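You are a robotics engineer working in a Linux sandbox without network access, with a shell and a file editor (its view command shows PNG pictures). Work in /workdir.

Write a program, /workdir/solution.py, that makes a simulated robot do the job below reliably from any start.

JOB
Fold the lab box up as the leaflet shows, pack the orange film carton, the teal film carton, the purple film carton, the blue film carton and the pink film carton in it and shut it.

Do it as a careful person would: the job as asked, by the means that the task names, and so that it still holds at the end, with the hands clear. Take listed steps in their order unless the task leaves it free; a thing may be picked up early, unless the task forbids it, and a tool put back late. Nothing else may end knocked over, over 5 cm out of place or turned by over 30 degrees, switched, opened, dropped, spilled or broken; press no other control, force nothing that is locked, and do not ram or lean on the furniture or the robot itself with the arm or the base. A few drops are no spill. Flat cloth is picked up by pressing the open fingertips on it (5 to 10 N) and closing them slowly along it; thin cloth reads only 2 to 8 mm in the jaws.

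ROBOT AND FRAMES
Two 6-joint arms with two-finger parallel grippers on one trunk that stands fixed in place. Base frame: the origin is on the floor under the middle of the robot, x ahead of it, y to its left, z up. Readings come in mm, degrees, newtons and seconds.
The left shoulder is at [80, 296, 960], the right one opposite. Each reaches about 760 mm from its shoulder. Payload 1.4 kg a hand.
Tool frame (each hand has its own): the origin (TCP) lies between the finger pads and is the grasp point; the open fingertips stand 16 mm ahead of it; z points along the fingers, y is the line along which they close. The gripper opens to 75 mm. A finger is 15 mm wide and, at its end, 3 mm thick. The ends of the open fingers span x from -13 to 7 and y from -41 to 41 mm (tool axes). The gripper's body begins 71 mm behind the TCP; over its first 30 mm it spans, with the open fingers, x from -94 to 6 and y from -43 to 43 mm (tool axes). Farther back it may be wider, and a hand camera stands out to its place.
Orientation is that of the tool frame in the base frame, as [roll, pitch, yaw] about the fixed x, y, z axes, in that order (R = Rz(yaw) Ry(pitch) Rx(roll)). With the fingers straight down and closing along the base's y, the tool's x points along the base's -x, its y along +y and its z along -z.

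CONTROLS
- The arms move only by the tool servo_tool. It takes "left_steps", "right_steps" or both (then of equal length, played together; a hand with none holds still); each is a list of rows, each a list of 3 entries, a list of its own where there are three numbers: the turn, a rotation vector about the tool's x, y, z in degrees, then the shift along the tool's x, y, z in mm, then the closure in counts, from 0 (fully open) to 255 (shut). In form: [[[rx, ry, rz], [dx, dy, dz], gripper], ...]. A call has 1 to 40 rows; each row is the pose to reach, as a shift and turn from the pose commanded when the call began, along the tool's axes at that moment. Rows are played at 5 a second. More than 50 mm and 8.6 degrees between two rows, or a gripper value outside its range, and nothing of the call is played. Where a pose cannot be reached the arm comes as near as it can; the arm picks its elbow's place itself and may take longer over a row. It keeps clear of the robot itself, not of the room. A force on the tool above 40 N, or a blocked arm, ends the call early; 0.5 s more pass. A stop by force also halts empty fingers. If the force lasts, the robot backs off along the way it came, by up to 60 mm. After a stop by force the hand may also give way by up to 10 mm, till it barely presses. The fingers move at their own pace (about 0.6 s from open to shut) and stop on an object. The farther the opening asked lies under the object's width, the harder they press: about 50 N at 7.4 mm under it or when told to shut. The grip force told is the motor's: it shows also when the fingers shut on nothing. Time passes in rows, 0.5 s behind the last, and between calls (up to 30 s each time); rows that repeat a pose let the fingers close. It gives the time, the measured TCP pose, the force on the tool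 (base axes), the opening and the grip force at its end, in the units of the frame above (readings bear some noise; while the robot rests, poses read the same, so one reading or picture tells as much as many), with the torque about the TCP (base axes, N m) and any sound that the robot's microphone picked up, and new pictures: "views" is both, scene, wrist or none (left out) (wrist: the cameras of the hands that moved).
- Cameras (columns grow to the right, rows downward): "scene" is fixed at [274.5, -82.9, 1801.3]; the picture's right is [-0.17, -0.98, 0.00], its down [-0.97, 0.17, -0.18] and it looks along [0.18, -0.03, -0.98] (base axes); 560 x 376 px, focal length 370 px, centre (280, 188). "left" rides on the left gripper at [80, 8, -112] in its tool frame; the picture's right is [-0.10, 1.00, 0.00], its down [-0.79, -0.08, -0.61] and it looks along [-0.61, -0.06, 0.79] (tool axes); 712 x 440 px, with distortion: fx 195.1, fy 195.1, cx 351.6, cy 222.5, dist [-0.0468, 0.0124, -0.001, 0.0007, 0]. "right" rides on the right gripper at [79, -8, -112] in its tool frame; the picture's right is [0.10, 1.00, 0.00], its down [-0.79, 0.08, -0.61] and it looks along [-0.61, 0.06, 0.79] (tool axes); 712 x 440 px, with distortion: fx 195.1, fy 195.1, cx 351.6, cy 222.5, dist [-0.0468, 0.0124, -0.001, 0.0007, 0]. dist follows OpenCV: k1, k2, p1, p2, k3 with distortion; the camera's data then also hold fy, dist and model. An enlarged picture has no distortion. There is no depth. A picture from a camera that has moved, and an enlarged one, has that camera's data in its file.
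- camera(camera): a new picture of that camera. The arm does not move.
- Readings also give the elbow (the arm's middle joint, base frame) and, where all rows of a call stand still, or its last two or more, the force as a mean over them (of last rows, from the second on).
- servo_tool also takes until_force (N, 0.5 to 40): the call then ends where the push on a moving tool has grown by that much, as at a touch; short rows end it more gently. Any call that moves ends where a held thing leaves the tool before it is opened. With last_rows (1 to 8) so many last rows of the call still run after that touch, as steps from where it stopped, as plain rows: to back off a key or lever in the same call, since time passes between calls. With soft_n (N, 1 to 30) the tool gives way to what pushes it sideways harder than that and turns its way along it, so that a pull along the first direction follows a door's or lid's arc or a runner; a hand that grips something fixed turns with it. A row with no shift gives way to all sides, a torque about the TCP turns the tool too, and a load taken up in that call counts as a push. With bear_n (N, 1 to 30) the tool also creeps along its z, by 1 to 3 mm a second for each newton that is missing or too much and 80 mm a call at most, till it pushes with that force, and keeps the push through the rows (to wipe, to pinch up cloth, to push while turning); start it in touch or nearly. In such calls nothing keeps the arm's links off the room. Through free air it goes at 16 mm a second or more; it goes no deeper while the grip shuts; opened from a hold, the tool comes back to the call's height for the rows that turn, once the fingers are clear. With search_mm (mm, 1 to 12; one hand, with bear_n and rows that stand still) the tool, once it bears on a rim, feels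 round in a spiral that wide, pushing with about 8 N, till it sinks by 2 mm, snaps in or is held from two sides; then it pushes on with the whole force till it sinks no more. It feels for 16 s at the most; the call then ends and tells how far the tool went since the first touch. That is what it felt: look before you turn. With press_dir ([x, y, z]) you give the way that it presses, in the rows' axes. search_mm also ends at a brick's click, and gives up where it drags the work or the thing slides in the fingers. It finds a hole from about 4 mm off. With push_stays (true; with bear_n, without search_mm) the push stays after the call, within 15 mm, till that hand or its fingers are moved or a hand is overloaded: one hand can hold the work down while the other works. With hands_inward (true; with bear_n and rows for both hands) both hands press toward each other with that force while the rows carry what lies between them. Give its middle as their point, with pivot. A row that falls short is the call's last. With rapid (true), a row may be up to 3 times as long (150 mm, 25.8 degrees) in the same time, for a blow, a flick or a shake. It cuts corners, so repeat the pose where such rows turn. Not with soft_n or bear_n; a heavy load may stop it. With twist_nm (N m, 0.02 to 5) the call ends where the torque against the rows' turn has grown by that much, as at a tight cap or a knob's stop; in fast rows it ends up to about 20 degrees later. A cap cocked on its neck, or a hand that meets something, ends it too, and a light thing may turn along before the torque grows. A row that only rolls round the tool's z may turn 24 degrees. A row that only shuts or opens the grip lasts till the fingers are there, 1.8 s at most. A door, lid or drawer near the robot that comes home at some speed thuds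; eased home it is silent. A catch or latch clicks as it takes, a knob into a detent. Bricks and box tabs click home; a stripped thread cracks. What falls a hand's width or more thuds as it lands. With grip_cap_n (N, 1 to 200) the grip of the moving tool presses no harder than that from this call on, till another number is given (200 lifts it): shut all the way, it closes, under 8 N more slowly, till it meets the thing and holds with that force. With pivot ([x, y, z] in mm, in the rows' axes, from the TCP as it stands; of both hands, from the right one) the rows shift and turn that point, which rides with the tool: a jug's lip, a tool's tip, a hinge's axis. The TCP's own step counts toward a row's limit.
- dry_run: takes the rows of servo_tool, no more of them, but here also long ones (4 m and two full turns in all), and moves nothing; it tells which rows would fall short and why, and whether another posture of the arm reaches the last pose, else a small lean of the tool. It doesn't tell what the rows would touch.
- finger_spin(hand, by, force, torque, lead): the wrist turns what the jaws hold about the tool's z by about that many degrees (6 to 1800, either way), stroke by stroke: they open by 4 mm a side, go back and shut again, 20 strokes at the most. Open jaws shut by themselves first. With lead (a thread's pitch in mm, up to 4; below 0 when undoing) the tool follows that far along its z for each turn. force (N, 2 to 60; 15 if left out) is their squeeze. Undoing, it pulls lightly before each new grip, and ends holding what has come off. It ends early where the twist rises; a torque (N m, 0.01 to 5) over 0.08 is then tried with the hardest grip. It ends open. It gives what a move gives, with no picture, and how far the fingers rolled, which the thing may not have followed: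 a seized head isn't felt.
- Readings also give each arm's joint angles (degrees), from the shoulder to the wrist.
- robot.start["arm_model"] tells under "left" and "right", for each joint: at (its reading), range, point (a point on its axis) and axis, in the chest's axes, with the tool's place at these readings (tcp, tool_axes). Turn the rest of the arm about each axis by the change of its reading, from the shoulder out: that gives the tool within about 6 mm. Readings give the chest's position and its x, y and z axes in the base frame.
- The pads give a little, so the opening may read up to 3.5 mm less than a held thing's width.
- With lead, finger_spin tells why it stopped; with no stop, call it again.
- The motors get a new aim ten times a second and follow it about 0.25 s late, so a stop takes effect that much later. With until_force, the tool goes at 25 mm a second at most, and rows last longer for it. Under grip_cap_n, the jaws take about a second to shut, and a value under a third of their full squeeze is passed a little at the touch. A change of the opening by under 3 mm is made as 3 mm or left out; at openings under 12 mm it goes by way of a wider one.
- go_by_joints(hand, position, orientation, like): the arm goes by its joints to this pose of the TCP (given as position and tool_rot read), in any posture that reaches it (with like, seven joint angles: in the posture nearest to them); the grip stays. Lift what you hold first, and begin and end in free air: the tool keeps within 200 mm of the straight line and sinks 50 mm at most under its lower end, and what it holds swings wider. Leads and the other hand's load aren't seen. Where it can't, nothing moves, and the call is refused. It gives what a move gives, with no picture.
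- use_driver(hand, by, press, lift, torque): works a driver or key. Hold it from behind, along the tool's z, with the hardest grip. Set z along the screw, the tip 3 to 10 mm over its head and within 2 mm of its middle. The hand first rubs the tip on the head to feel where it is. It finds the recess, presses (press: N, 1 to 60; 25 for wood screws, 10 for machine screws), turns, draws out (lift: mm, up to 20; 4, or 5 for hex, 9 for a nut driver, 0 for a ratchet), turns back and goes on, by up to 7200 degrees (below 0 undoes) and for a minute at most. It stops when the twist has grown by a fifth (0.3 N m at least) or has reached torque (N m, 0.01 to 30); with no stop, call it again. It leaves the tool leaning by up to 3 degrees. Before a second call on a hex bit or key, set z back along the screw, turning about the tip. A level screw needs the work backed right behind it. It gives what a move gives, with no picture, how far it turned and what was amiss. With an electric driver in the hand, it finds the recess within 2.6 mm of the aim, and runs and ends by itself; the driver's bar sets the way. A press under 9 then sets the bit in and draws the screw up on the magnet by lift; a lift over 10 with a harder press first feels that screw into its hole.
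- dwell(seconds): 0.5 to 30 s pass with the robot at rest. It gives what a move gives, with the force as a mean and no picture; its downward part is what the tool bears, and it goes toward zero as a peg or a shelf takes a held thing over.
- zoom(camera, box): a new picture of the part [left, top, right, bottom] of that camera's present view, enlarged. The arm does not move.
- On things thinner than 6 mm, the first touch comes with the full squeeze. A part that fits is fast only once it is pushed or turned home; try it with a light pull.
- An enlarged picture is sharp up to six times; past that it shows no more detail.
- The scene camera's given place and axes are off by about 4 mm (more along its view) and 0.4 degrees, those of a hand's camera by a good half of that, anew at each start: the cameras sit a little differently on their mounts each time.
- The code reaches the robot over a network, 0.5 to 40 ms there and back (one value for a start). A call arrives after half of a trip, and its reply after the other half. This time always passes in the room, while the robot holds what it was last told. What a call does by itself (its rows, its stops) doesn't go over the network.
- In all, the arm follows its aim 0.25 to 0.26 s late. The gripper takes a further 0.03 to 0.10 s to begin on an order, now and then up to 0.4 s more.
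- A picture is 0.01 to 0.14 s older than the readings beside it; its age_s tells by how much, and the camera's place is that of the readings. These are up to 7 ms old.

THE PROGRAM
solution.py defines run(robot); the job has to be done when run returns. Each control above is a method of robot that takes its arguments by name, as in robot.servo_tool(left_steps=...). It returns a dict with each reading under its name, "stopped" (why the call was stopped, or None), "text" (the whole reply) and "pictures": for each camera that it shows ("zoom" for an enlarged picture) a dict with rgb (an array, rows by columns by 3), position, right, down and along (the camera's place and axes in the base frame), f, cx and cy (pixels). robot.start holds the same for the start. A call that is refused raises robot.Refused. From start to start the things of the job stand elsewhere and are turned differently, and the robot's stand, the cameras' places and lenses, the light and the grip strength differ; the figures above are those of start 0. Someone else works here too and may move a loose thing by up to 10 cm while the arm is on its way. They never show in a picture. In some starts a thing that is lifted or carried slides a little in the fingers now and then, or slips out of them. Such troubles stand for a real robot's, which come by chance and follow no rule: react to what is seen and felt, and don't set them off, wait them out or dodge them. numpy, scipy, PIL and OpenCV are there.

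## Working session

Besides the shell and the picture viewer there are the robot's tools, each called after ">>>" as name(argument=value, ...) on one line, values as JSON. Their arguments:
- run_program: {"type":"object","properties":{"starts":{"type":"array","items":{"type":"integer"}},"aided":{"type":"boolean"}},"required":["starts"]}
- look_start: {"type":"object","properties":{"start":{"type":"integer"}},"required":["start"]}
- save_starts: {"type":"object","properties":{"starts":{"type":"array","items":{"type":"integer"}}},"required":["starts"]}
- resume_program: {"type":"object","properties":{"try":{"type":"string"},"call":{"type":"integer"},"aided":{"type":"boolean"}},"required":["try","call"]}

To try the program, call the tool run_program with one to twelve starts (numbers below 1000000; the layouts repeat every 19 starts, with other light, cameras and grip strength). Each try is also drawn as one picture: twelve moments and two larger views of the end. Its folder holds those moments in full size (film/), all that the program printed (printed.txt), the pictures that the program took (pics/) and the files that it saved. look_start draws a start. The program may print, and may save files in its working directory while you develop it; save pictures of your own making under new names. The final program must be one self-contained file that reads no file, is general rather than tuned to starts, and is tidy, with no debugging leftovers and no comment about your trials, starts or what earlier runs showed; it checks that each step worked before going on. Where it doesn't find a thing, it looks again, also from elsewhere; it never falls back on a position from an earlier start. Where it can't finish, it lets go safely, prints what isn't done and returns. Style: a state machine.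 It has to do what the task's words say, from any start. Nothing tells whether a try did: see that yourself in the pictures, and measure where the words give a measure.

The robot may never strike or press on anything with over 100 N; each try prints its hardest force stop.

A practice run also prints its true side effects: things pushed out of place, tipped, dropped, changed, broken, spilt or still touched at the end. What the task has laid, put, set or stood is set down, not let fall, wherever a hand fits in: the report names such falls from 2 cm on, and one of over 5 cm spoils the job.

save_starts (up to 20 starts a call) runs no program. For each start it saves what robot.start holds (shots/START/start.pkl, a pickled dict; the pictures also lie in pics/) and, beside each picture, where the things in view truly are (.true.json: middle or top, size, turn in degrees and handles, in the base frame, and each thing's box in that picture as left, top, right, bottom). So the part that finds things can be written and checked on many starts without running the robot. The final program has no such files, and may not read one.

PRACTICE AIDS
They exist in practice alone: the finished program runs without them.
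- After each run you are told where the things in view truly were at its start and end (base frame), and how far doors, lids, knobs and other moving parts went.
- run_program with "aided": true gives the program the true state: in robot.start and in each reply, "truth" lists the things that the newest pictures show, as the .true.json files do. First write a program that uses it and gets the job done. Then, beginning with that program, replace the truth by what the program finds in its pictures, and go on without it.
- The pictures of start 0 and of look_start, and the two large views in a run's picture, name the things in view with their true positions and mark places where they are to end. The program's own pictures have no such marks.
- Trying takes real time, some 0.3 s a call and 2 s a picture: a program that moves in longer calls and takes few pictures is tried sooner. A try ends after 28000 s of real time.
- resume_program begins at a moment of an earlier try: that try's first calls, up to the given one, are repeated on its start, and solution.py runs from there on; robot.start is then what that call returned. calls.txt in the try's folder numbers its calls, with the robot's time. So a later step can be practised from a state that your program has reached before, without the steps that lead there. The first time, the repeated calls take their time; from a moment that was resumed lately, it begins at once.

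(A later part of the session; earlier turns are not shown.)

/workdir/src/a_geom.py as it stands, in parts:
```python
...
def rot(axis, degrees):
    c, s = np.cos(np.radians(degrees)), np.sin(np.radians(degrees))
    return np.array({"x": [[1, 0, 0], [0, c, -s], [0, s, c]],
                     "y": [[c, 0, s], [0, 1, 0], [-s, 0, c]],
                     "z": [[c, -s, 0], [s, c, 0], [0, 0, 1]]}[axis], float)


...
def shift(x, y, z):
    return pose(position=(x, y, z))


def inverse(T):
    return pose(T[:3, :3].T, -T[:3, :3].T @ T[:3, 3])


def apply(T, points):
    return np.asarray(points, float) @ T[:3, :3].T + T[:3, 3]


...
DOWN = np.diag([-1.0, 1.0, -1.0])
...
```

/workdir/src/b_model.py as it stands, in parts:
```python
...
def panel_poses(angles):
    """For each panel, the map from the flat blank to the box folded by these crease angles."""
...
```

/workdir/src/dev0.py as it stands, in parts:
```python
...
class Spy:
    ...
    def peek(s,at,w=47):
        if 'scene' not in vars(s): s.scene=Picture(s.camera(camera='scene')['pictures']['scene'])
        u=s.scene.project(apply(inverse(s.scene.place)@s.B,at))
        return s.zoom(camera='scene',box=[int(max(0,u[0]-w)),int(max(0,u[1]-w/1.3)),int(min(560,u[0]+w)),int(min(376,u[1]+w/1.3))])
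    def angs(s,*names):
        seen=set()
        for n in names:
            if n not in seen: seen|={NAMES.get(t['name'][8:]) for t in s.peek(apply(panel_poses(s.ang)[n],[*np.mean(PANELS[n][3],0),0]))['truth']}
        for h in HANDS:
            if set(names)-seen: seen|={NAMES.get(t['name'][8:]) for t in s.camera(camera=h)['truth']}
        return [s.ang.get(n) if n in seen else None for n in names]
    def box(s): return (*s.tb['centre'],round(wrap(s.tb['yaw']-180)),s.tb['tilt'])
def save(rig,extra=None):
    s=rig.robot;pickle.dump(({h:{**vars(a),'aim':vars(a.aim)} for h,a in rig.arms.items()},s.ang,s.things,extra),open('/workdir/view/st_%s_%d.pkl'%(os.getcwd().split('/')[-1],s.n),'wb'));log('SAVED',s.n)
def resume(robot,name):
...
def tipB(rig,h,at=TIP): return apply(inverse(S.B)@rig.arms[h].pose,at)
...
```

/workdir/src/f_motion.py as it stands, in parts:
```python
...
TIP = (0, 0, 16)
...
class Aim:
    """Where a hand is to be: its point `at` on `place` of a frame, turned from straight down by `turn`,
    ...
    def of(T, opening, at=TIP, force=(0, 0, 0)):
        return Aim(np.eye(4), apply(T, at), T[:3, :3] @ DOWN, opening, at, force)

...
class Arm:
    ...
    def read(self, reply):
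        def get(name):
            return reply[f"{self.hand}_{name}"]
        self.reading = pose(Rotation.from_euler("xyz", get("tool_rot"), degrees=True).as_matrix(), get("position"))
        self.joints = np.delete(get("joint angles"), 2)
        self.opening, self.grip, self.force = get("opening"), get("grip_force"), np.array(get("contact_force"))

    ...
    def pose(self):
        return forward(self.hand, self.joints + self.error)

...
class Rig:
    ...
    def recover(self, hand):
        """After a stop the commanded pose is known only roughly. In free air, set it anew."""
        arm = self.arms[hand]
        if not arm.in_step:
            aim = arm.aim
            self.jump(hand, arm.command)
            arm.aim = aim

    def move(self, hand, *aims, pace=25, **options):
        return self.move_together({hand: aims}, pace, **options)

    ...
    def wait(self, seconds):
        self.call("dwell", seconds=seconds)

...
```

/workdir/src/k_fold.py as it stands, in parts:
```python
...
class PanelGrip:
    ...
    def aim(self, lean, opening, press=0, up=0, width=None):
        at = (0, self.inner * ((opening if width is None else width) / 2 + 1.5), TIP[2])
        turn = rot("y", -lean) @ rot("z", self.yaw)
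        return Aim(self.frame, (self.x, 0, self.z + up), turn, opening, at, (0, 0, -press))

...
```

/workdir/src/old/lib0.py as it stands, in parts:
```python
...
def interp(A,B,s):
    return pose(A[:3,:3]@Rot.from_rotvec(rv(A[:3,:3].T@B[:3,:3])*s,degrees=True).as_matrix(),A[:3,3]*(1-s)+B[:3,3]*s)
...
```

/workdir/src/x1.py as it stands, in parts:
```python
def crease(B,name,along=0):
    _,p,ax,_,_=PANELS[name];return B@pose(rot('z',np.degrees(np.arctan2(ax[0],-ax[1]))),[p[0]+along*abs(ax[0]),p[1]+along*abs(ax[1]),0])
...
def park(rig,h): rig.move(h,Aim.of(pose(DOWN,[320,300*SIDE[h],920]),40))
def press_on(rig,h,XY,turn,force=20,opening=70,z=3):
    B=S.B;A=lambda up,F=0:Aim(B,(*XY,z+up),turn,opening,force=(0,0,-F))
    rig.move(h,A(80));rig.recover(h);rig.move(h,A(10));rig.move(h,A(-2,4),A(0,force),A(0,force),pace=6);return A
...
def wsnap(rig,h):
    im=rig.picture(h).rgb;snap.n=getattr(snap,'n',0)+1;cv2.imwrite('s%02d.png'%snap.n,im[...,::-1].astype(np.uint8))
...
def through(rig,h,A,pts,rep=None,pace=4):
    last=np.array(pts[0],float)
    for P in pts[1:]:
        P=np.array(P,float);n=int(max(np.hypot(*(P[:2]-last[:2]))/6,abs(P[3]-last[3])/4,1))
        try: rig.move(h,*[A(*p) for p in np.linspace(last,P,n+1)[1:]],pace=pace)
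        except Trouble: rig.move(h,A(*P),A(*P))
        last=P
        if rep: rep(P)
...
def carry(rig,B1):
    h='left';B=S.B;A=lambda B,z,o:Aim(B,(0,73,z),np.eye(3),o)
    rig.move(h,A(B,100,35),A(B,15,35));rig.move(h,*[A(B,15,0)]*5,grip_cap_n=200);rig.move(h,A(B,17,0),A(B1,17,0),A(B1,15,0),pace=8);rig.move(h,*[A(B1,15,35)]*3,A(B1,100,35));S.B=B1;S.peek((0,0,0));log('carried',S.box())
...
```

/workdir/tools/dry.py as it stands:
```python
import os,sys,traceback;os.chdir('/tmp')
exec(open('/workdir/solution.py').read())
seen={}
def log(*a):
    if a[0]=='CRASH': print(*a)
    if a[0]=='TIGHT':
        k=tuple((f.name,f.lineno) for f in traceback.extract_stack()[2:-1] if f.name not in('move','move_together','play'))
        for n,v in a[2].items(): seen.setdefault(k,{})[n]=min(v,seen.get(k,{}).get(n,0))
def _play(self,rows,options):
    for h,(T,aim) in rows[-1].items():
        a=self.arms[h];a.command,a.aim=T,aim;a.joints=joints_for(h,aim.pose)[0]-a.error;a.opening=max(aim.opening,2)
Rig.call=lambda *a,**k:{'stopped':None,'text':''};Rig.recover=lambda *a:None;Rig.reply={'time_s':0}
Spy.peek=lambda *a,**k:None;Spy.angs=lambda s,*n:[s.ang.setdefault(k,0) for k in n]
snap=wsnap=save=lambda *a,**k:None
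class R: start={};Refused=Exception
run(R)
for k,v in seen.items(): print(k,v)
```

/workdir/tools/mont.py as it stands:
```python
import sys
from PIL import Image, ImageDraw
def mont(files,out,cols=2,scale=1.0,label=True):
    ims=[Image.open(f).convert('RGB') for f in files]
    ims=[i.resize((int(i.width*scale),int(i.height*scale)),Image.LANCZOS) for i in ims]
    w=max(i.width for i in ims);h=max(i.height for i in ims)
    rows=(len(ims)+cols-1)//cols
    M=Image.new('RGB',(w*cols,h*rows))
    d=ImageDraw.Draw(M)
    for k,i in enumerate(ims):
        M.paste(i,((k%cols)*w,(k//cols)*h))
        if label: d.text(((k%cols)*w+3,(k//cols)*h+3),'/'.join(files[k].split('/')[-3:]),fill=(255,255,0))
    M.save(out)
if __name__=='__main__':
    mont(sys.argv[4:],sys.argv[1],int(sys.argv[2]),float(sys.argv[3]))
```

>>> run_program(starts=[2,9,10], aided=true)

```text
start 2: the program ran to its end; ended at 59 s after 44 calls; force stops 0; side effects: none; picture: runs/059_start2/film.png
truly, at the start (base frame, mm): lab box middle [422.0, -67.0, 741.0], turned 167.0 degrees; orange film carton middle [570.0, 229.0, 754.0], turned -51.0 degrees; lab box inside top [422.0, -68.0, 743.0], turned 167.0 degrees; teal film carton middle [655.0, 147.0, 754.0], turned 85.0 degrees; purple film carton middle [631.0, 19.0, 754.0], turned 16.0 degrees; blue film carton middle [611.0, -170.0, 758.0], turned -50.0 degrees; pink film carton middle [720.0, -283.0, 758.0], turned -173.0 degrees; green-dotted cap middle [320.0, 485.0, 746.0], turned 90.0 degrees; green-taped lens middle [415.0, 515.0, 773.0], turned -105.0 degrees; grey lens cup middle [320.0, 575.0, 750.0], turned 90.0 degrees; yellow-dotted cap middle [415.0, 425.0, 746.0], turned 90.0 degrees; blue-taped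 lens middle [415.0, 610.0, 769.0], turned -80.0 degrees; lab box lid flap middle [358.0, -347.0, 741.0], turned to 0.0 degrees (shut 90.0, open 0.0); white-taped lens middle [515.0, 515.0, 776.0], turned -95.0 degrees; blue-dotted cap middle [510.0, 425.0, 746.0], turned 90.0 degrees; lab box right lid wing middle [285.0, -240.0, 741.0], turned to 0.0 degrees (shut 90.0, open 0.0)
truly, at the end (base frame, mm): lab box middle [322.0, 94.0, 742.0], turned -178.0 degrees; orange film carton middle [570.0, 229.0, 754.0], turned -51.0 degrees; lab box inside top [322.0, 92.0, 743.0], turned -178.0 degrees; teal film carton middle [655.0, 147.0, 754.0], turned 85.0 degrees; purple film carton middle [631.0, 19.0, 754.0], turned 16.0 degrees; blue film carton middle [611.0, -170.0, 758.0], turned -50.0 degrees; pink film carton middle [720.0, -283.0, 758.0], turned -173.0 degrees; lab box back wall middle [325.0, -7.0, 742.0], turned to -0.0 degrees (shut 90.0, open 0.0); lab box lid middle [328.0, -102.0, 741.0], turned to 0.0 degrees (shut 90.0, open 0.0); lab box front wall middle [319.0, 195.0, 742.0], turned to 0.0 degrees (shut 90.0, open 0.0); lab box wall top middle [318.0, 222.0, 742.0], turned to 0.1 degrees (shut 90.0, open 0.0); lab box left front ear middle [424.0, 200.0, 742.0], turned to 0.0 degrees (shut 90.0, open 0.0); lab box inner wall middle [317.0, 249.0, 742.0], turned to 0.0 degrees (shut 90.0, open 0.0); lab box left lid wing middle [424.0, -102.0, 742.0], turned to 0.0 degrees (shut 90.0, open 0.0); lab box left back ear middle [431.0, -3.0, 742.0], turned to 0.0 degrees (shut 90.0, open 0.0); lab box left side middle [428.0, 97.0, 742.0], turned to 0.0 degrees (shut 90.0, open 0.0)
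truly, parts that move: lab box lid flap turns from 90 (shut) to 0 (open) degrees: 0 at the start, 0 to 0 on the way, 0 at the end; lab box right lid wing turns from 90 (shut) to 0 (open) degrees: 0 at the start, 0 to 0 on the way, 0 at the end; lab box right front ear turns from 90 (shut) to 0 (open) degrees: -0 at the start, -0 to -0 on the way, 0 at the end; lab box inner wall turns from 90 (shut) to 0 (open) degrees: 0 at the start, 0 to 0 on the way, 0 at the end; lab box lid turns from 90 (shut) to 0 (open) degrees: 0 at the start, 0 to 0 on the way, 0 at the end; lab box right back ear turns from 90 (shut) to 0 (open) degrees: 0 at the start, 0 to 0 on the way, 0 at the end; lab box back wall turns from 90 (shut) to 0 (open) degrees: -0 at the start, -0 to -0 on the way, -0 at the end; lab box left lid wing turns from 90 (shut) to 0 (open) degrees: 0 at the start, 0 to 0 on the way, 0 at the end

start 9: the program ran to its end; ended at 29 s after 23 calls; force stops 0; side effects: lab box front is still touched; picture: runs/059_start9/film.png
truly, at the start (base frame, mm): lab box middle [292.0, -72.0, 741.0], turned 142.0 degrees; orange film carton middle [465.0, 285.0, 754.0], turned -122.0 degrees; lab box inside top [291.0, -74.0, 743.0], turned 142.0 degrees; teal film carton middle [530.0, 81.0, 754.0], turned -98.0 degrees; purple film carton middle [446.0, 164.0, 754.0], turned 44.0 degrees; blue film carton middle [499.0, -98.0, 758.0], turned 1.0 degrees; pink film carton middle [461.0, -169.0, 758.0], turned 158.0 degrees; lab box left side middle [375.0, -138.0, 741.0], turned to -0.0 degrees (shut 90.0, open 0.0); green-taped lens middle [315.0, 515.0, 773.0], turned -105.0 degrees; lab box left back ear middle [313.0, -216.0, 741.0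], turned to 0.0 degrees (shut 90.0, open 0.0); green-dotted cap middle [220.0, 485.0, 746.0], turned 90.0 degrees; yellow-dotted cap middle [315.0, 425.0, 746.0], turned 90.0 degrees; lab box back wall middle [230.0, -152.0, 741.0], turned to -0.0 degrees (shut 90.0, open 0.0); lab box left front ear middle [439.0, -58.0, 741.0], turned to -0.0 degrees (shut 90.0, open 0.0); grey lens cup middle [220.0, 575.0, 750.0], turned 90.0 degrees; blue-taped lens middle [315.0, 610.0, 769.0], turned -80.0 degrees
truly, at the end (base frame, mm): lab box middle [292.0, -72.0, 742.0], turned 142.0 degrees; orange film carton middle [465.0, 285.0, 754.0], turned -122.0 degrees; lab box inside top [291.0, -74.0, 743.0], turned 142.0 degrees; teal film carton middle [530.0, 81.0, 754.0], turned -98.0 degrees; purple film carton middle [446.0, 164.0, 754.0], turned 44.0 degrees; blue film carton middle [499.0, -98.0, 758.0], turned 1.0 degrees; pink film carton middle [461.0, -169.0, 758.0], turned 158.0 degrees; lab box front wall middle [355.0, 7.0, 741.0], turned to -0.0 degrees (shut 90.0, open 0.0); lab box wall top middle [372.0, 28.0, 741.0], turned to 0.0 degrees (shut 90.0, open 0.0); lab box back wall middle [230.0, -152.0, 742.0], turned to -0.0 degrees (shut 90.0, open 0.0); lab box inner wall middle [389.0, 49.0, 742.0], turned to -0.0 degrees (shut 90.0, open 0.0); lab box lid middle [171.0, -226.0, 742.0], turned to 0.0 degrees (shut 90.0, open 0.0); lab box left back ear middle [313.0, -216.0, 742.0], turned to 0.0 degrees (shut 90.0, open 0.0); lab box left front ear middle [439.0, -58.0, 742.0], turned to 0.0 degrees (shut 90.0, open 0.0); lab box left lid wing middle [244.0, -288.0, 742.0], turned to 0.0 degrees (shut 90.0, open 0.0); lab box right front ear middle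 [273.0, 73.0, 742.0], turned to 0.0 degrees (shut 90.0, open 0.0)
truly, parts that move: lab box left side turns from 90 (shut) to 0 (open) degrees: -0 at the start, -0 to -0 on the way, -0 at the end; lab box left back ear turns from 90 (shut) to 0 (open) degrees: 0 at the start, 0 to 0 on the way, 0 at the end; lab box back wall turns from 90 (shut) to 0 (open) degrees: -0 at the start, -0 to -0 on the way, -0 at the end; lab box left front ear turns from 90 (shut) to 0 (open) degrees: -0 at the start, -0 to -0 on the way, 0 at the end; lab box front wall turns from 90 (shut) to 0 (open) degrees: -0 at the start, -0 to -0 on the way, -0 at the end; lab box left lid wing turns from 90 (shut) to 0 (open) degrees: 0 at the start, 0 to 0 on the way, 0 at the end; lab box wall top turns from 90 (shut) to 0 (open) degrees: -0 at the start, -0 to -0 on the way, 0 at the end; lab box lid turns from 90 (shut) to 0 (open) degrees: -0 at the start, -0 to -0 on the way, 0 at the end

start 10: the program ran to its end; ended at 56 s after 44 calls; force stops 0; side effects: none; picture: runs/059_start10/film.png
truly, at the start (base frame, mm): lab box middle [353.0, 98.0, 741.0], turned 151.0 degrees; orange film carton middle [599.0, 272.0, 754.0], turned -149.0 degrees; lab box inside top [352.0, 96.0, 743.0], turned 151.0 degrees; teal film carton middle [549.0, 80.0, 754.0], turned 125.0 degrees; purple film carton middle [490.0, -67.0, 754.0], turned 142.0 degrees; blue film carton middle [481.0, -166.0, 758.0], turned 169.0 degrees; pink film carton middle [554.0, -253.0, 758.0], turned 166.0 degrees; lab box right side middle [261.0, 149.0, 741.0], turned to 0.0 degrees (shut 90.0, open 0.0); lab box front wall middle [402.0, 186.0, 741.0], turned to -0.0 degrees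 (shut 90.0, open 0.0); lab box back wall middle [305.0, 9.0, 741.0], turned to -0.0 degrees (shut 90.0, open 0.0); lab box right back ear middle [212.0, 61.0, 741.0], turned to 0.0 degrees (shut 90.0, open 0.0); lab box right front ear middle [310.0, 238.0, 741.0], turned to -0.0 degrees (shut 90.0, open 0.0); lab box wall top middle [415.0, 210.0, 741.0], turned to -0.0 degrees (shut 90.0, open 0.0); lab box left side middle [446.0, 47.0, 741.0], turned to -0.0 degrees (shut 90.0, open 0.0); lab box inner wall middle [428.0, 234.0, 741.0], turned to 0.0 degrees (shut 90.0, open 0.0); lab box left back ear middle [397.0, -41.0, 741.0], turned to 0.0 degrees (shut 90.0, open 0.0)
truly, at the end (base frame, mm): lab box middle [323.0, 88.0, 742.0], turned 179.0 degrees; orange film carton middle [599.0, 272.0, 754.0], turned -149.0 degrees; lab box inside top [323.0, 86.0, 743.0], turned 179.0 degrees; teal film carton middle [549.0, 80.0, 754.0], turned 125.0 degrees; purple film carton middle [496.0, -69.0, 754.0], turned 141.0 degrees; blue film carton middle [481.0, -166.0, 758.0], turned 169.0 degrees; pink film carton middle [554.0, -253.0, 758.0], turned 166.0 degrees; lab box front wall middle [324.0, 188.0, 741.0], turned to 0.0 degrees (shut 90.0, open 0.0); lab box wall top middle [325.0, 216.0, 742.0], turned to 0.1 degrees (shut 90.0, open 0.0); lab box back wall middle [322.0, -13.0, 742.0], turned to -0.0 degrees (shut 90.0, open 0.0); lab box inner wall middle [325.0, 243.0, 742.0], turned to 0.0 degrees (shut 90.0, open 0.0); lab box lid middle [321.0, -109.0, 741.0], turned to 0.0 degrees (shut 90.0, open 0.0); lab box left back ear middle [427.0, -14.0, 742.0], turned to 0.0 degrees (shut 90.0, open 0.0); lab box left front ear middle [430.0, 189.0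, 742.0], turned to 0.0 degrees (shut 90.0, open 0.0); lab box left lid wing middle [416.0, -113.0, 742.0], turned to 0.1 degrees (shut 90.0, open 0.0); lab box right front ear middle [219.0, 191.0, 742.0], turned to 0.0 degrees (shut 90.0, open 0.0)
truly, parts that move: lab box right side turns from 90 (shut) to 0 (open) degrees: 0 at the start, 0 to 0 on the way, 0 at the end; lab box front wall turns from 90 (shut) to 0 (open) degrees: -0 at the start, -0 to -0 on the way, 0 at the end; lab box back wall turns from 90 (shut) to 0 (open) degrees: -0 at the start, -0 to -0 on the way, -0 at the end; lab box right back ear turns from 90 (shut) to 0 (open) degrees: 0 at the start, 0 to 0 on the way, 0 at the end; lab box right front ear turns from 90 (shut) to 0 (open) degrees: -0 at the start, -0 to -0 on the way, 0 at the end; lab box wall top turns from 90 (shut) to 0 (open) degrees: -0 at the start, -0 to 0.1 on the way, 0.1 at the end; lab box left side turns from 90 (shut) to 0 (open) degrees: -0 at the start, -0 to -0 on the way, -0 at the end; lab box inner wall turns from 90 (shut) to 0 (open) degrees: 0 at the start, 0 to 0 on the way, 0 at the end
```

```bash
cd /workdir && ./lg | sed 's/array//g'
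```

```text
== runs/059_start10
calib left [ 1.9 -2.7  3.7 -4.9  1.4 -1.5] 1.1441070959860402
calib right [ 0.2 -2.3  4.7 -4.5 -1.4  0. ] 1.2996028694570987
SAVED 20
4 (353.0, 98.0, 741.0, -29, 0) (328.0, 54.0, 742.0, -8, 0) (([5.6, 1.3, 5.6]), ([-16.3,  -3.3,   4.8])) (([-5.7, -0.6,  5.6]), ([10. , -7.7,  0.1]))
   (328.0, 54.0, 742.0, -8, 0)
4 (328.0, 54.0, 742.0, -8, 0) (325.0, 51.0, 742.0, -3, 0) (([5.7, 0.6, 5. ]), ([-6.1,  0.4,  4.1])) (([-5. , -0.8,  3.4]), ([ 7. , -2.7,  0.3]))
   (325.0, 51.0, 742.0, -3, 0)
2 (325.0, 51.0, 742.0, -3, 0) (339.0, 48.0, 742.0, -5, 0) (([-5. ,  0.8,  4.2]), ([0.7, 1.8, 4.8])) (([-5.3, -1.6,  1.5]), ([27. ,  8. ,  1.5]))
   (339.0, 48.0, 742.0, -5, 0)
7 (339.0, 48.0, 742.0, -5, 0) (323.0, 88.0, 741.0, -1, 0) (([ 5.1, -3.2,  9. ]), ([-4.1,  7.3,  3.9])) (([-2.7, -5.8,  6.6]), ([-1.8, 12.1,  1.2]))
   (323.0, 88.0, 742.0, -1, 0)
== runs/059_start2
TIGHT 5 {'joint': -29}
TIGHT 8 {'joint': -31}
TIGHT 10 {'joint': -86}
calib left [-0.1 -2.7  7.1 -5.6  0.6  2.7] 1.2621879987147047
calib right [ 0.5  2.3 -3.4  3.4  3.   0.6] 1.1582529401455568
SAVED 20
4 (422.0, -67.0, 741.0, -13, 0) (335.0, 36.0, 741.0, -4, 0) (([ 4.7, -2.4,  0.9]), ([-37.7,  21.8,  -4.1])) (([2.3, 0.2, 1.5]), ([-10.8,  16.5,   1.8]))
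   (335.0, 36.0, 742.0, -4, 0)
4 (335.0, 36.0, 742.0, -4, 0) (319.0, 50.0, 742.0, 1, 0) (([ 3.4, -2.6,  2. ]), ([-10.6,   7.4,  -3.9])) (([-3.1, -3.8,  4.5]), ([-3.5,  1.9,  1.4]))
   (319.0, 49.0, 742.0, 1, 0)
2 (319.0, 49.0, 742.0, 1, 0) (323.0, 50.0, 742.0, 1, 0) (([-3.8,  1.2,  1.6]), ([35.5, -3.7,  0.2])) (([-4.9, -0.9,  1.7]), ([28.2,  1.3,  1.1]))
   (322.0, 49.0, 742.0, 1, 0)
7 (322.0, 49.0, 742.0, 1, 0) (323.0, 96.0, 742.0, 2, 0) (([ 3.9, -3.6,  2.9]), ([-4.3,  8.5, -4.8])) (([-3.5, -4.6,  6.8]), ([-7.2,  2.8,  0.7]))
   (322.0, 94.0, 742.0, 2, 0)
== runs/059_start9
calib left [ 1.3 -2.1  4.2 -5.1  0.8  1.8] 1.2674239572416217
calib right [ 0.6 -1.5  2.  -2.   0.8  3.4] 0.7596321263803981
SAVED 20
TIGHT 23 {'body': -14}
TEXT 23 right hand out of reach, approached as far as the arm can: row 2 (row 2: the arm would meet the robot's body; short by 11.0 mm and 1.0 degrees)
CRASH Trouble('a pose was out of reach') [('run', 625), ('drag', 119), ('move_together', 412), ('play', 620), ('play', 430)]
```

```bash
cd /workdir && cat >> src/x1.py <<'E'
def lay_over(rig,h,name,length,turn,top=160,along=0,press=6):
    F=crease(S.B,name,along);turn=F[:3,:3].T@S.B[:3,:3]@turn
    def A(t,f=0,up=0):
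        R=rot('y',-t);return Aim(F,R@(length-10,0,-1.5)+(4*np.sin(np.radians(t)),0,1.5+up),turn,0,force=R@(0,0,f))
    t0=S.ang[name];e=length*np.cos(np.radians(t0))+14
    P=lambda x,z,f=0:Aim(F,(x,0,z),turn,0,force=(-f,0,0))
    rig.move(h,P(e+6,70),P(e+6,8))
    rig.move(h,P(e-8,8,2),P(length*.55,16,4),*[A(t,np.interp(t,(80,120,top),(3,3,press))) for t in np.linspace(80,top,14)],pace=5);rig.wait(12)
    log(name,top,S.angs(name),S.box(),rig.arms[h].force,apply(inverse(F)@rig.arms[h].pose,TIP))
    rig.move(h,A(top-10),A(120),A(90,up=3),A(75,up=3),A(75,up=50),pace=8);log('  rest',S.angs(name))
L5=('back','lid','flap','far wing','near wing')
def lid_aim(B,b,l,d,lean,f=0,t=0,off=0):
    P=panel_poses({'back':b,'lid':l})['lid'];return Aim(B,apply(P,(0,-124.3-d,-2-off)),rot('x',lean),0,force=P[:3,:3]@(0,t,f))
def back_wall(rig):
    h='right';a=rig.arms[h];S.peek((0,0,0));B=S.B
    def rep(t): log(t,S.angs(*L5),tipB(rig,h),a.opening,a.force,S.box())
    def A(t,o,up=0,f=0):
        P=panel_poses({'back':t})['lid'];return Aim(B@P,(-76,-195,18+up),rot('x',40)@rot('z',90),o,force=(0,0,f))
    rig.move(h,A(0,24,60));rig.recover(h);rig.move(h,A(0,24),pace=10);rig.move(h,*[A(0,0)]*4);rep('pinch')
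    rig.move(h,*[A(t,0,f=min(2,t/10)) for t in range(5,51,5)],pace=8);rig.wait(6);rep('lift')
    rig.move(h,*[A(t,0) for t in range(45,19,-5)],*[A(20,24)]*3,A(20,24,60),pace=10);rep('free')
    rig.move(h,Aim(B,(0,-310,130),rot('x',45),0),lid_aim(B,5,0,175,55),lid_aim(B,5,0,125,55))
    rig.move(h,*[lid_aim(B,t,0,np.interp(t,(20,90),(125,60)),np.interp(t,(20,90),(55,40)),np.interp(t,(20,90),(0,2))) for t in range(10,91,10)],pace=8);rig.wait(8);rep('up');wsnap(rig,'left')
    rig.move(h,*[lid_aim(B,t,0,np.interp(t,(20,90),(125,60)),np.interp(t,(20,90),(55,40))) for t in range(80,9,-10)],pace=12);rep('rest');save(rig)
def shut(rig):
    h='right';a=rig.arms[h];S.peek((0,0,0));B=S.B
    def rep(t): log(t,S.angs(*L5),tipB(rig,h),a.force,S.box())
    press_on(rig,'left',(0,84),rot('x',-30),opening=0,z=0,force=12)
    rig.move(h,*[lid_aim(B,t,0,np.interp(t,(20,90),(125,60)),np.interp(t,(20,90),(55,40)),np.interp(t,(20,90),(0,2))) for t in range(10,91,10)],pace=8);rep(0)
    for l in (20,35,45,60,72,80,90):
        rig.move(h,lid_aim(B,90,l,60,40-l/3,4,1 if l<40 else -1),pace=3);rep(l)
        if l>40: wsnap(rig,'left')
    rig.move(h,lid_aim(B,90,90,60,10,12),pace=3);rig.wait(10);rep('press');wsnap(rig,'left');save(rig)
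    rig.move(h,lid_aim(B,90,90,60,10),lid_aim(B,90,90,60,10,off=80),pace=5);rig.wait(3);rep('off');wsnap(rig,'left')
E
cat > src/e7.py <<'E'
exec(open('/workdir/src/x1.py').read())
def run(robot):
    rig=resume(robot,'058_start5_541');l=rig.arms['left']
    lay_over(rig,'right','far wing',39.1,rot('x',20)@rot('z',-50),150,-215);park(rig,'right')
    rig.move('left',Aim.of(l.aim.pose,0),Aim.of(shift(0,0,80)@l.aim.pose,0));press_on(rig,'left',(0,10),rot('x',-33)@rot('z',-20),opening=0)
    back_wall(rig)
    rig.move('left',Aim.of(l.aim.pose,0),Aim.of(shift(0,0,80)@l.aim.pose,0));shut(rig)
E
./mk e7; python3 tools/dry.py
```

```text
(no output)
```

>>> resume_program(try="058_start5", call=541, aided=true)

```text
start 5: the program ran to its end; ended at 1126 s after 102 calls; force stops 0; side effects: lab box front is still touched; lab box lid is still touched; picture: runs/060_start5/film.png
truly, at the start (base frame, mm): lab box middle [328.0, 95.0, 741.0], turned 176.0 degrees; orange film carton middle [562.0, 38.0, 754.0], turned 94.0 degrees; lab box inside top [328.0, 93.0, 743.0], turned 176.0 degrees; teal film carton middle [519.0, -58.0, 754.0], turned 64.0 degrees; purple film carton middle [525.0, 155.0, 754.0], turned 114.0 degrees; blue film carton middle [514.0, -151.0, 758.0], turned -91.0 degrees; pink film carton middle [354.0, -290.0, 758.0], turned -5.0 degrees; lab box front wall middle [336.0, 196.0, 741.0], turned to -0.0 degrees (shut 90.0, open 0.0); lab box wall top middle [338.0, 223.0, 741.0], turned to -0.0 degrees (shut 90.0, open 0.0); lab box inner wall middle [340.0, 250.0, 741.0], turned to 0.0 degrees (shut 90.0, open 0.0); lab box left front ear middle [441.0, 190.0, 741.0], turned to -0.0 degrees (shut 90.0, open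 0.0); lab box left side middle [434.0, 87.0, 741.0], turned to -0.0 degrees (shut 90.0, open 0.0); lab box right front ear middle [230.0, 205.0, 741.0], turned to -0.0 degrees (shut 90.0, open 0.0); lab box right side middle [223.0, 103.0, 741.0], turned to -0.0 degrees (shut 90.0, open 0.0); lab box lid flap middle [307.0, -191.0, 741.0], turned to 0.0 degrees (shut 90.0, open 0.0); lab box lid middle [314.0, -101.0, 741.0], turned to 0.0 degrees (shut 90.0, open 0.0)
truly, at the end (base frame, mm): lab box middle [367.0, 117.0, 741.0], turned -179.0 degrees; orange film carton middle [562.0, 38.0, 754.0], turned 94.0 degrees; lab box inside top [367.0, 115.0, 743.0], turned -179.0 degrees; teal film carton middle [519.0, -58.0, 754.0], turned 64.0 degrees; purple film carton middle [525.0, 155.0, 754.0], turned 114.0 degrees; blue film carton middle [531.0, -135.0, 758.0], turned -78.0 degrees; pink film carton middle [358.0, -312.0, 758.0], turned 3.0 degrees; lab box front wall middle [366.0, 194.0, 766.0], turned to 89.5 degrees (shut 90.0, open 0.0); lab box inner wall middle [366.0, 187.0, 767.0], turned to 98.6 degrees (shut 90.0, open 0.0); lab box lid flap middle [367.0, 108.0, 863.0], turned to 103.2 degrees (shut 90.0, open 0.0); lab box wall top middle [366.0, 190.0, 790.0], turned to 80.4 degrees (shut 90.0, open 0.0); lab box right front ear middle [313.0, 190.0, 766.0], turned to 89.9 degrees (shut 90.0, open 0.0); lab box lid middle [368.0, 50.0, 825.0], turned to 93.2 degrees (shut 90.0, open 0.0); lab box right lid wing middle [294.0, 64.0, 815.0], turned to 101.1 degrees (shut 90.0, open 0.0); lab box right side middle [285.0, 116.0, 766.0], turned to 88.6 degrees (shut 90.0, open 0.0); lab box left lid wing middle [463.0, 52.0, 828.0], turned to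 -4.0 degrees (shut 90.0, open 0.0)
truly, parts that move: lab box front wall turns from 90 (shut) to 0 (open) degrees: -0 at the start, -0 to 90 on the way, 89.5 at the end; lab box wall top turns from 90 (shut) to 0 (open) degrees: -0 at the start, -0 to 81.1 on the way, 80.4 at the end; lab box inner wall turns from 90 (shut) to 0 (open) degrees: 0 at the start, 0 to 99.6 on the way, 98.6 at the end; lab box left front ear turns from 90 (shut) to 0 (open) degrees: -0 at the start, -0 to 89.6 on the way, 89.6 at the end; lab box left side turns from 90 (shut) to 0 (open) degrees: -0 at the start, -0 to 88.9 on the way, 88.7 at the end; lab box right front ear turns from 90 (shut) to 0 (open) degrees: -0 at the start, -0 to 90.1 on the way, 89.9 at the end; lab box right side turns from 90 (shut) to 0 (open) degrees: -0 at the start, -0 to 89.3 on the way, 88.6 at the end; lab box lid flap turns from 90 (shut) to 0 (open) degrees: 0 at the start, 0 to 172 on the way, 103.2 at the end
```

```bash
cd /workdir && ./lg; python3 tools/mont.py view/m.png 3 0.7 runs/060_start5/s0*.png
```

```text
== runs/060_start5
far wing 150 [28.2] (366.0, 109.0, 742.0, 0, 0) [5.  1.8 4.4] [-37.8   0.5  14.3]
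  rest [28.2]
pinch [None, 0.2, 103.4, None, 90.1] [ -73.1 -198.3   18. ] 2.2 [-0.9 -4.9  0.9] (366.0, 109.0, 741.0, 0, 0)
lift [None, 24.8, 103.4, None, 90.8] [ -77.2 -148.4   98.5] 1.9 [-2.8 -5.7 -3.2] (366.0, 110.0, 742.0, 0, 1)
free [None, None, None, None, 90.3] [ -73.2 -160.   115.6] 24.1 [ 0.7  0.1 -2. ] (366.0, 110.0, 741.0, 0, 0)
up [None, 84.1, 103.4, None, 90.7] [ -1.8 -81.4 113.7] 0.0 [-4.4 -6.   1.3] (366.0, 110.0, 741.0, 0, 0)
rest [None, 42.8, 103.4, None, None] [   2.  -250.4   28.4] 0.0 [-3.6  1.1  1.6] (366.0, 110.0, 741.0, 0, 0)
SAVED 590
0 [14.5, 89.7, 103.4, None, 90.7] [  1.5 -84.7 117.5] [-4.2 -3.8  1.8] (365.0, 119.0, 761.0, 0, 15)
20 [16.3, 89.0, 103.4, None, 90.0] [  0.6 -85.1 111.6] [ -3.9 -13.4   7. ] (366.0, 118.0, 757.0, 0, 12)
35 [46.1, 89.4, 103.4, None, 109.0] [  0.2 -52.7  96.5] [-4.6 -6.1  1.5] (365.0, 117.0, 751.0, 0, 7)
45 [48.4, 96.1, 103.3, None, 108.8] [  0.6 -34.9  98.5] [-4.5 -5.5  0.6] (366.0, 118.0, 754.0, 0, 10)
60 [48.0, 103.1, 103.2, 28.2, 108.2] [ -0.5 -25.   82.1] [-5.  -5.7  0.8] (366.0, 117.0, 742.0, 0, 0)
72 [46.7, 108.4, 103.2, None, 107.9] [ -0.7 -23.   75.1] [-4.2 -6.4  3.1] (367.0, 117.0, 741.0, 1, 0)
80 [47.1, 110.2, 103.2, 7.7, 106.2] [ -1.4 -21.7  71.5] [-3.6 -6.5  4.9] (367.0, 117.0, 741.0, 1, 0)
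90 [47.9, 110.5, 103.2, 3.4, 104.5] [ -1.5 -20.4  69.5] [-4.5 -7.2  8.2] (367.0, 117.0, 741.0, 1, 0)
press [53.5, 111.3, 103.2, -24.8, 102.4] [ -1.2 -15.5  61.1] [-0.9  0.  15.1] (367.0, 117.0, 741.0, 1, 0)
SAVED 637
off [None, 93.2, 103.2, -4.0, 101.1] [  1.3 -25.8 135.6] [-5.6 -5.8 -1.2] (367.0, 117.0, 741.0, 1, 0)
```

View /workdir/view/m.png

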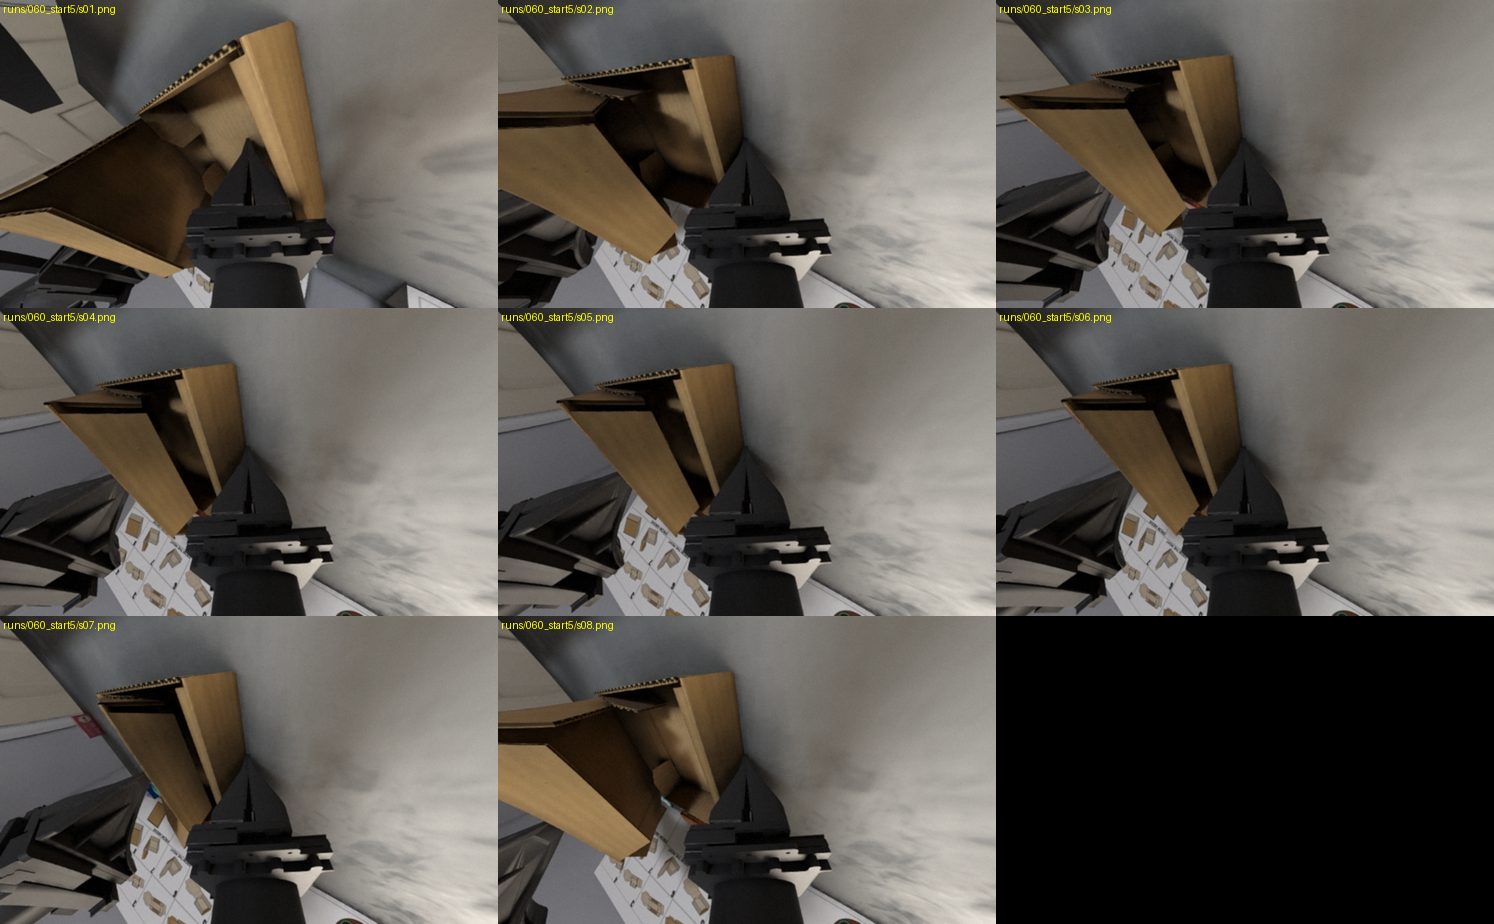

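```bash
cd /workdir && cat >> src/x1.py <<'E'
def lay_over(rig,h,name,length,turn,top=160,along=0,press=6):
    F=crease(S.B,name,along);turn=F[:3,:3].T@S.B[:3,:3]@turn
    def A(t,f=0,up=0):
        R=rot('y',-t);return Aim(F,R@(length-10,0,-1.5)+(4*np.sin(np.radians(t)),0,1.5+up),turn,0,force=R@(0,0,f))
    t0=S.ang[name];e=length*np.cos(np.radians(t0))+14
    P=lambda x,z,f=0:Aim(F,(x,0,z),turn,0,force=(-f,0,0))
    rep=lambda:log(name,S.angs(name),S.box(),rig.arms[h].force,apply(inverse(F)@rig.arms[h].pose,TIP))
    rig.move(h,P(e+6,70),P(e+6,8))
    for a in P(e-8,8,2),P(length*.55,16,4):
        rig.move(h,a,pace=5)
        if 'far' in name: rep();wsnap(rig,h)
    rig.move(h,*[A(t,np.interp(t,(80,120,top),(3,3,press))) for t in np.linspace(80,top,14)],pace=5);rig.wait(12);rep()
    rig.move(h,A(top-10),A(120),A(90,up=3),A(75,up=3),A(75,up=50),pace=8);log('  rest',S.angs(name))
def back_wall(rig):
    h='right';a=rig.arms[h];S.peek((0,0,0));B=S.B
    def rep(t): log(t,S.angs(*L5),tipB(rig,h),a.opening,a.force,S.box())
    def A(b,t,o,up=0,f=0):
        P=panel_poses({'back':b,'lid':t-b});return Aim(B@P['lid'],(-76,-195,18+up),rot('x',40)@rot('z',90),o,force=rot('x',t-b)@(0,0,f))
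    rig.move(h,A(0,0,24,60));rig.recover(h);rig.move(h,A(0,0,24),pace=10);rig.move(h,*[A(0,0,0)]*4);rep('pinch')
    rig.move(h,*[A(0,t,0) for t in range(10,61,10)],pace=8);rig.wait(4);rep('lid')
    rig.move(h,*[A(b,60,0,f=np.interp(b,(0,20,80),(3,5,3))) for b in range(10,81,10)],pace=6);rig.wait(10);rep('back')
    rig.move(h,A(60,60,0),A(45,60,0),*[A(45,60,24)]*3,A(45,60,24,50),pace=10);rep('free');wsnap(rig,'left')
    T=a.aim.pose;rig.move(h,Aim.of(shift(0,0,90)@T,24),Aim.of(pose(DOWN,[320,-300,980]),40));rep('rest');save(rig)
def shut(rig):
    h='right';a=rig.arms[h];S.peek((0,0,0));B=S.B
    def rep(t): log(t,S.angs(*L5),tipB(rig,h,(0,-a.opening/2,16)),a.force,S.box());wsnap(rig,'left')
    press_on(rig,'left',(0,82),rot('x',-30),opening=0,z=0,force=12)
    def A(Y,z,lean,o,fy,fz): return Aim(B,(0,Y,z),rot('x',lean),o,(0,-o/2,16),(0,fy,-fz))
    rig.move(h,A(-260,230,20,0,0,0),A(-260,30,55,0,0,0),A(-140,15,55,0,0,0))
    through(rig,h,A,[(-140,15,55,0,0,0),(-105,20,55,0,1,0),(-82,30,55,0,3,0),(-79,30,55,30,3,0),(-79,32,45,50,3,1),(-79,34,30,70,3,2),(-79,36,20,74,3,3),(-79,36,11,74,3,8)],rep,pace=5)
    rig.wait(10);save(rig)
    rig.move(h,A(-79,36,11,74,0,0),A(-85,50,11,74,0,0),A(-120,90,30,74,0,0),pace=5);rig.wait(3);rep('off')
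E
cat > src/e7.py <<'E'
exec(open('/workdir/src/x1.py').read())
def run(robot):
    rig=resume(robot,'058_start5_519');l=rig.arms['left'];park(rig,'right');carry(rig,shift(325,70,740))
    def lift(): rig.move('left',Aim.of(l.aim.pose,0),Aim.of(shift(0,0,80)@l.aim.pose,0))
    press_on(rig,'left',(0,-150),rot('x',-35)@rot('z',-20),opening=0)
    lay_over(rig,'right','far wing',39.1,rot('x',20)@rot('z',-50),150,-215);park(rig,'right');lift();carry(rig,shift(360,70,740))
    press_on(rig,'left',(0,-150),rot('x',-35)@rot('z',-20),opening=0)
    lay_over(rig,'right','near wing',39.1,rot('x',20)@rot('z',-60),150,-215)
    lay_over(rig,'right','flap',39.1,rot('x',20)@rot('z',0),170,-10);park(rig,'right')
    lift();press_on(rig,'left',(35,15),rot('x',-35)@rot('z',-45),opening=0);save(rig)
    back_wall(rig)
    lift();shut(rig)
E
./mk e7; python3 tools/dry.py
```

```text
CRASH ValueError('The truth value of an array with more than one element is ambiguous. Use a.any() or a.all()') [('run', 633), ('shut', 185), ('through', 75), ('rep', 181), ('log', 5)]
(('run', 632), ('back_wall', 177)) {'gap': -10}
(('run', 632), ('back_wall', 178)) {'gap': -45, 'joint': -15}
```

```bash
cd /workdir && ls && ls src tools && wc -l src/* && cat mk lg && cat tools/dry.py
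```

```text
lg
mk
pics
runs
shots
solution.py
src
start0
tools
view
src:
a_geom.py
b_model.py
c_picture.py
d_tips.py
dev0.py
dev1.py
e1.py
e2.py
e3.py
e4.py
e5.py
e6.py
e7.py
f_motion.py
k_fold.py
old
x1.py

tools:
colfit.py
dry.py
env.py
errfit.py
fr.py
handrect.py
kinfit.py
lay2.py
layouts.py
mont.py
plot.py
pnp0.py
rect.py
s1.py
    116 src/a_geom.py
     87 src/b_model.py
     41 src/c_picture.py
     34 src/d_tips.py
     78 src/dev0.py
     38 src/dev1.py
      6 src/e1.py
     22 src/e2.py
     13 src/e3.py
     26 src/e4.py
     18 src/e5.py
      4 src/e6.py
     12 src/e7.py
    158 src/f_motion.py
     69 src/k_fold.py
      0 src/old
    187 src/x1.py
    909 totalwc: src/old: Is a directory
```

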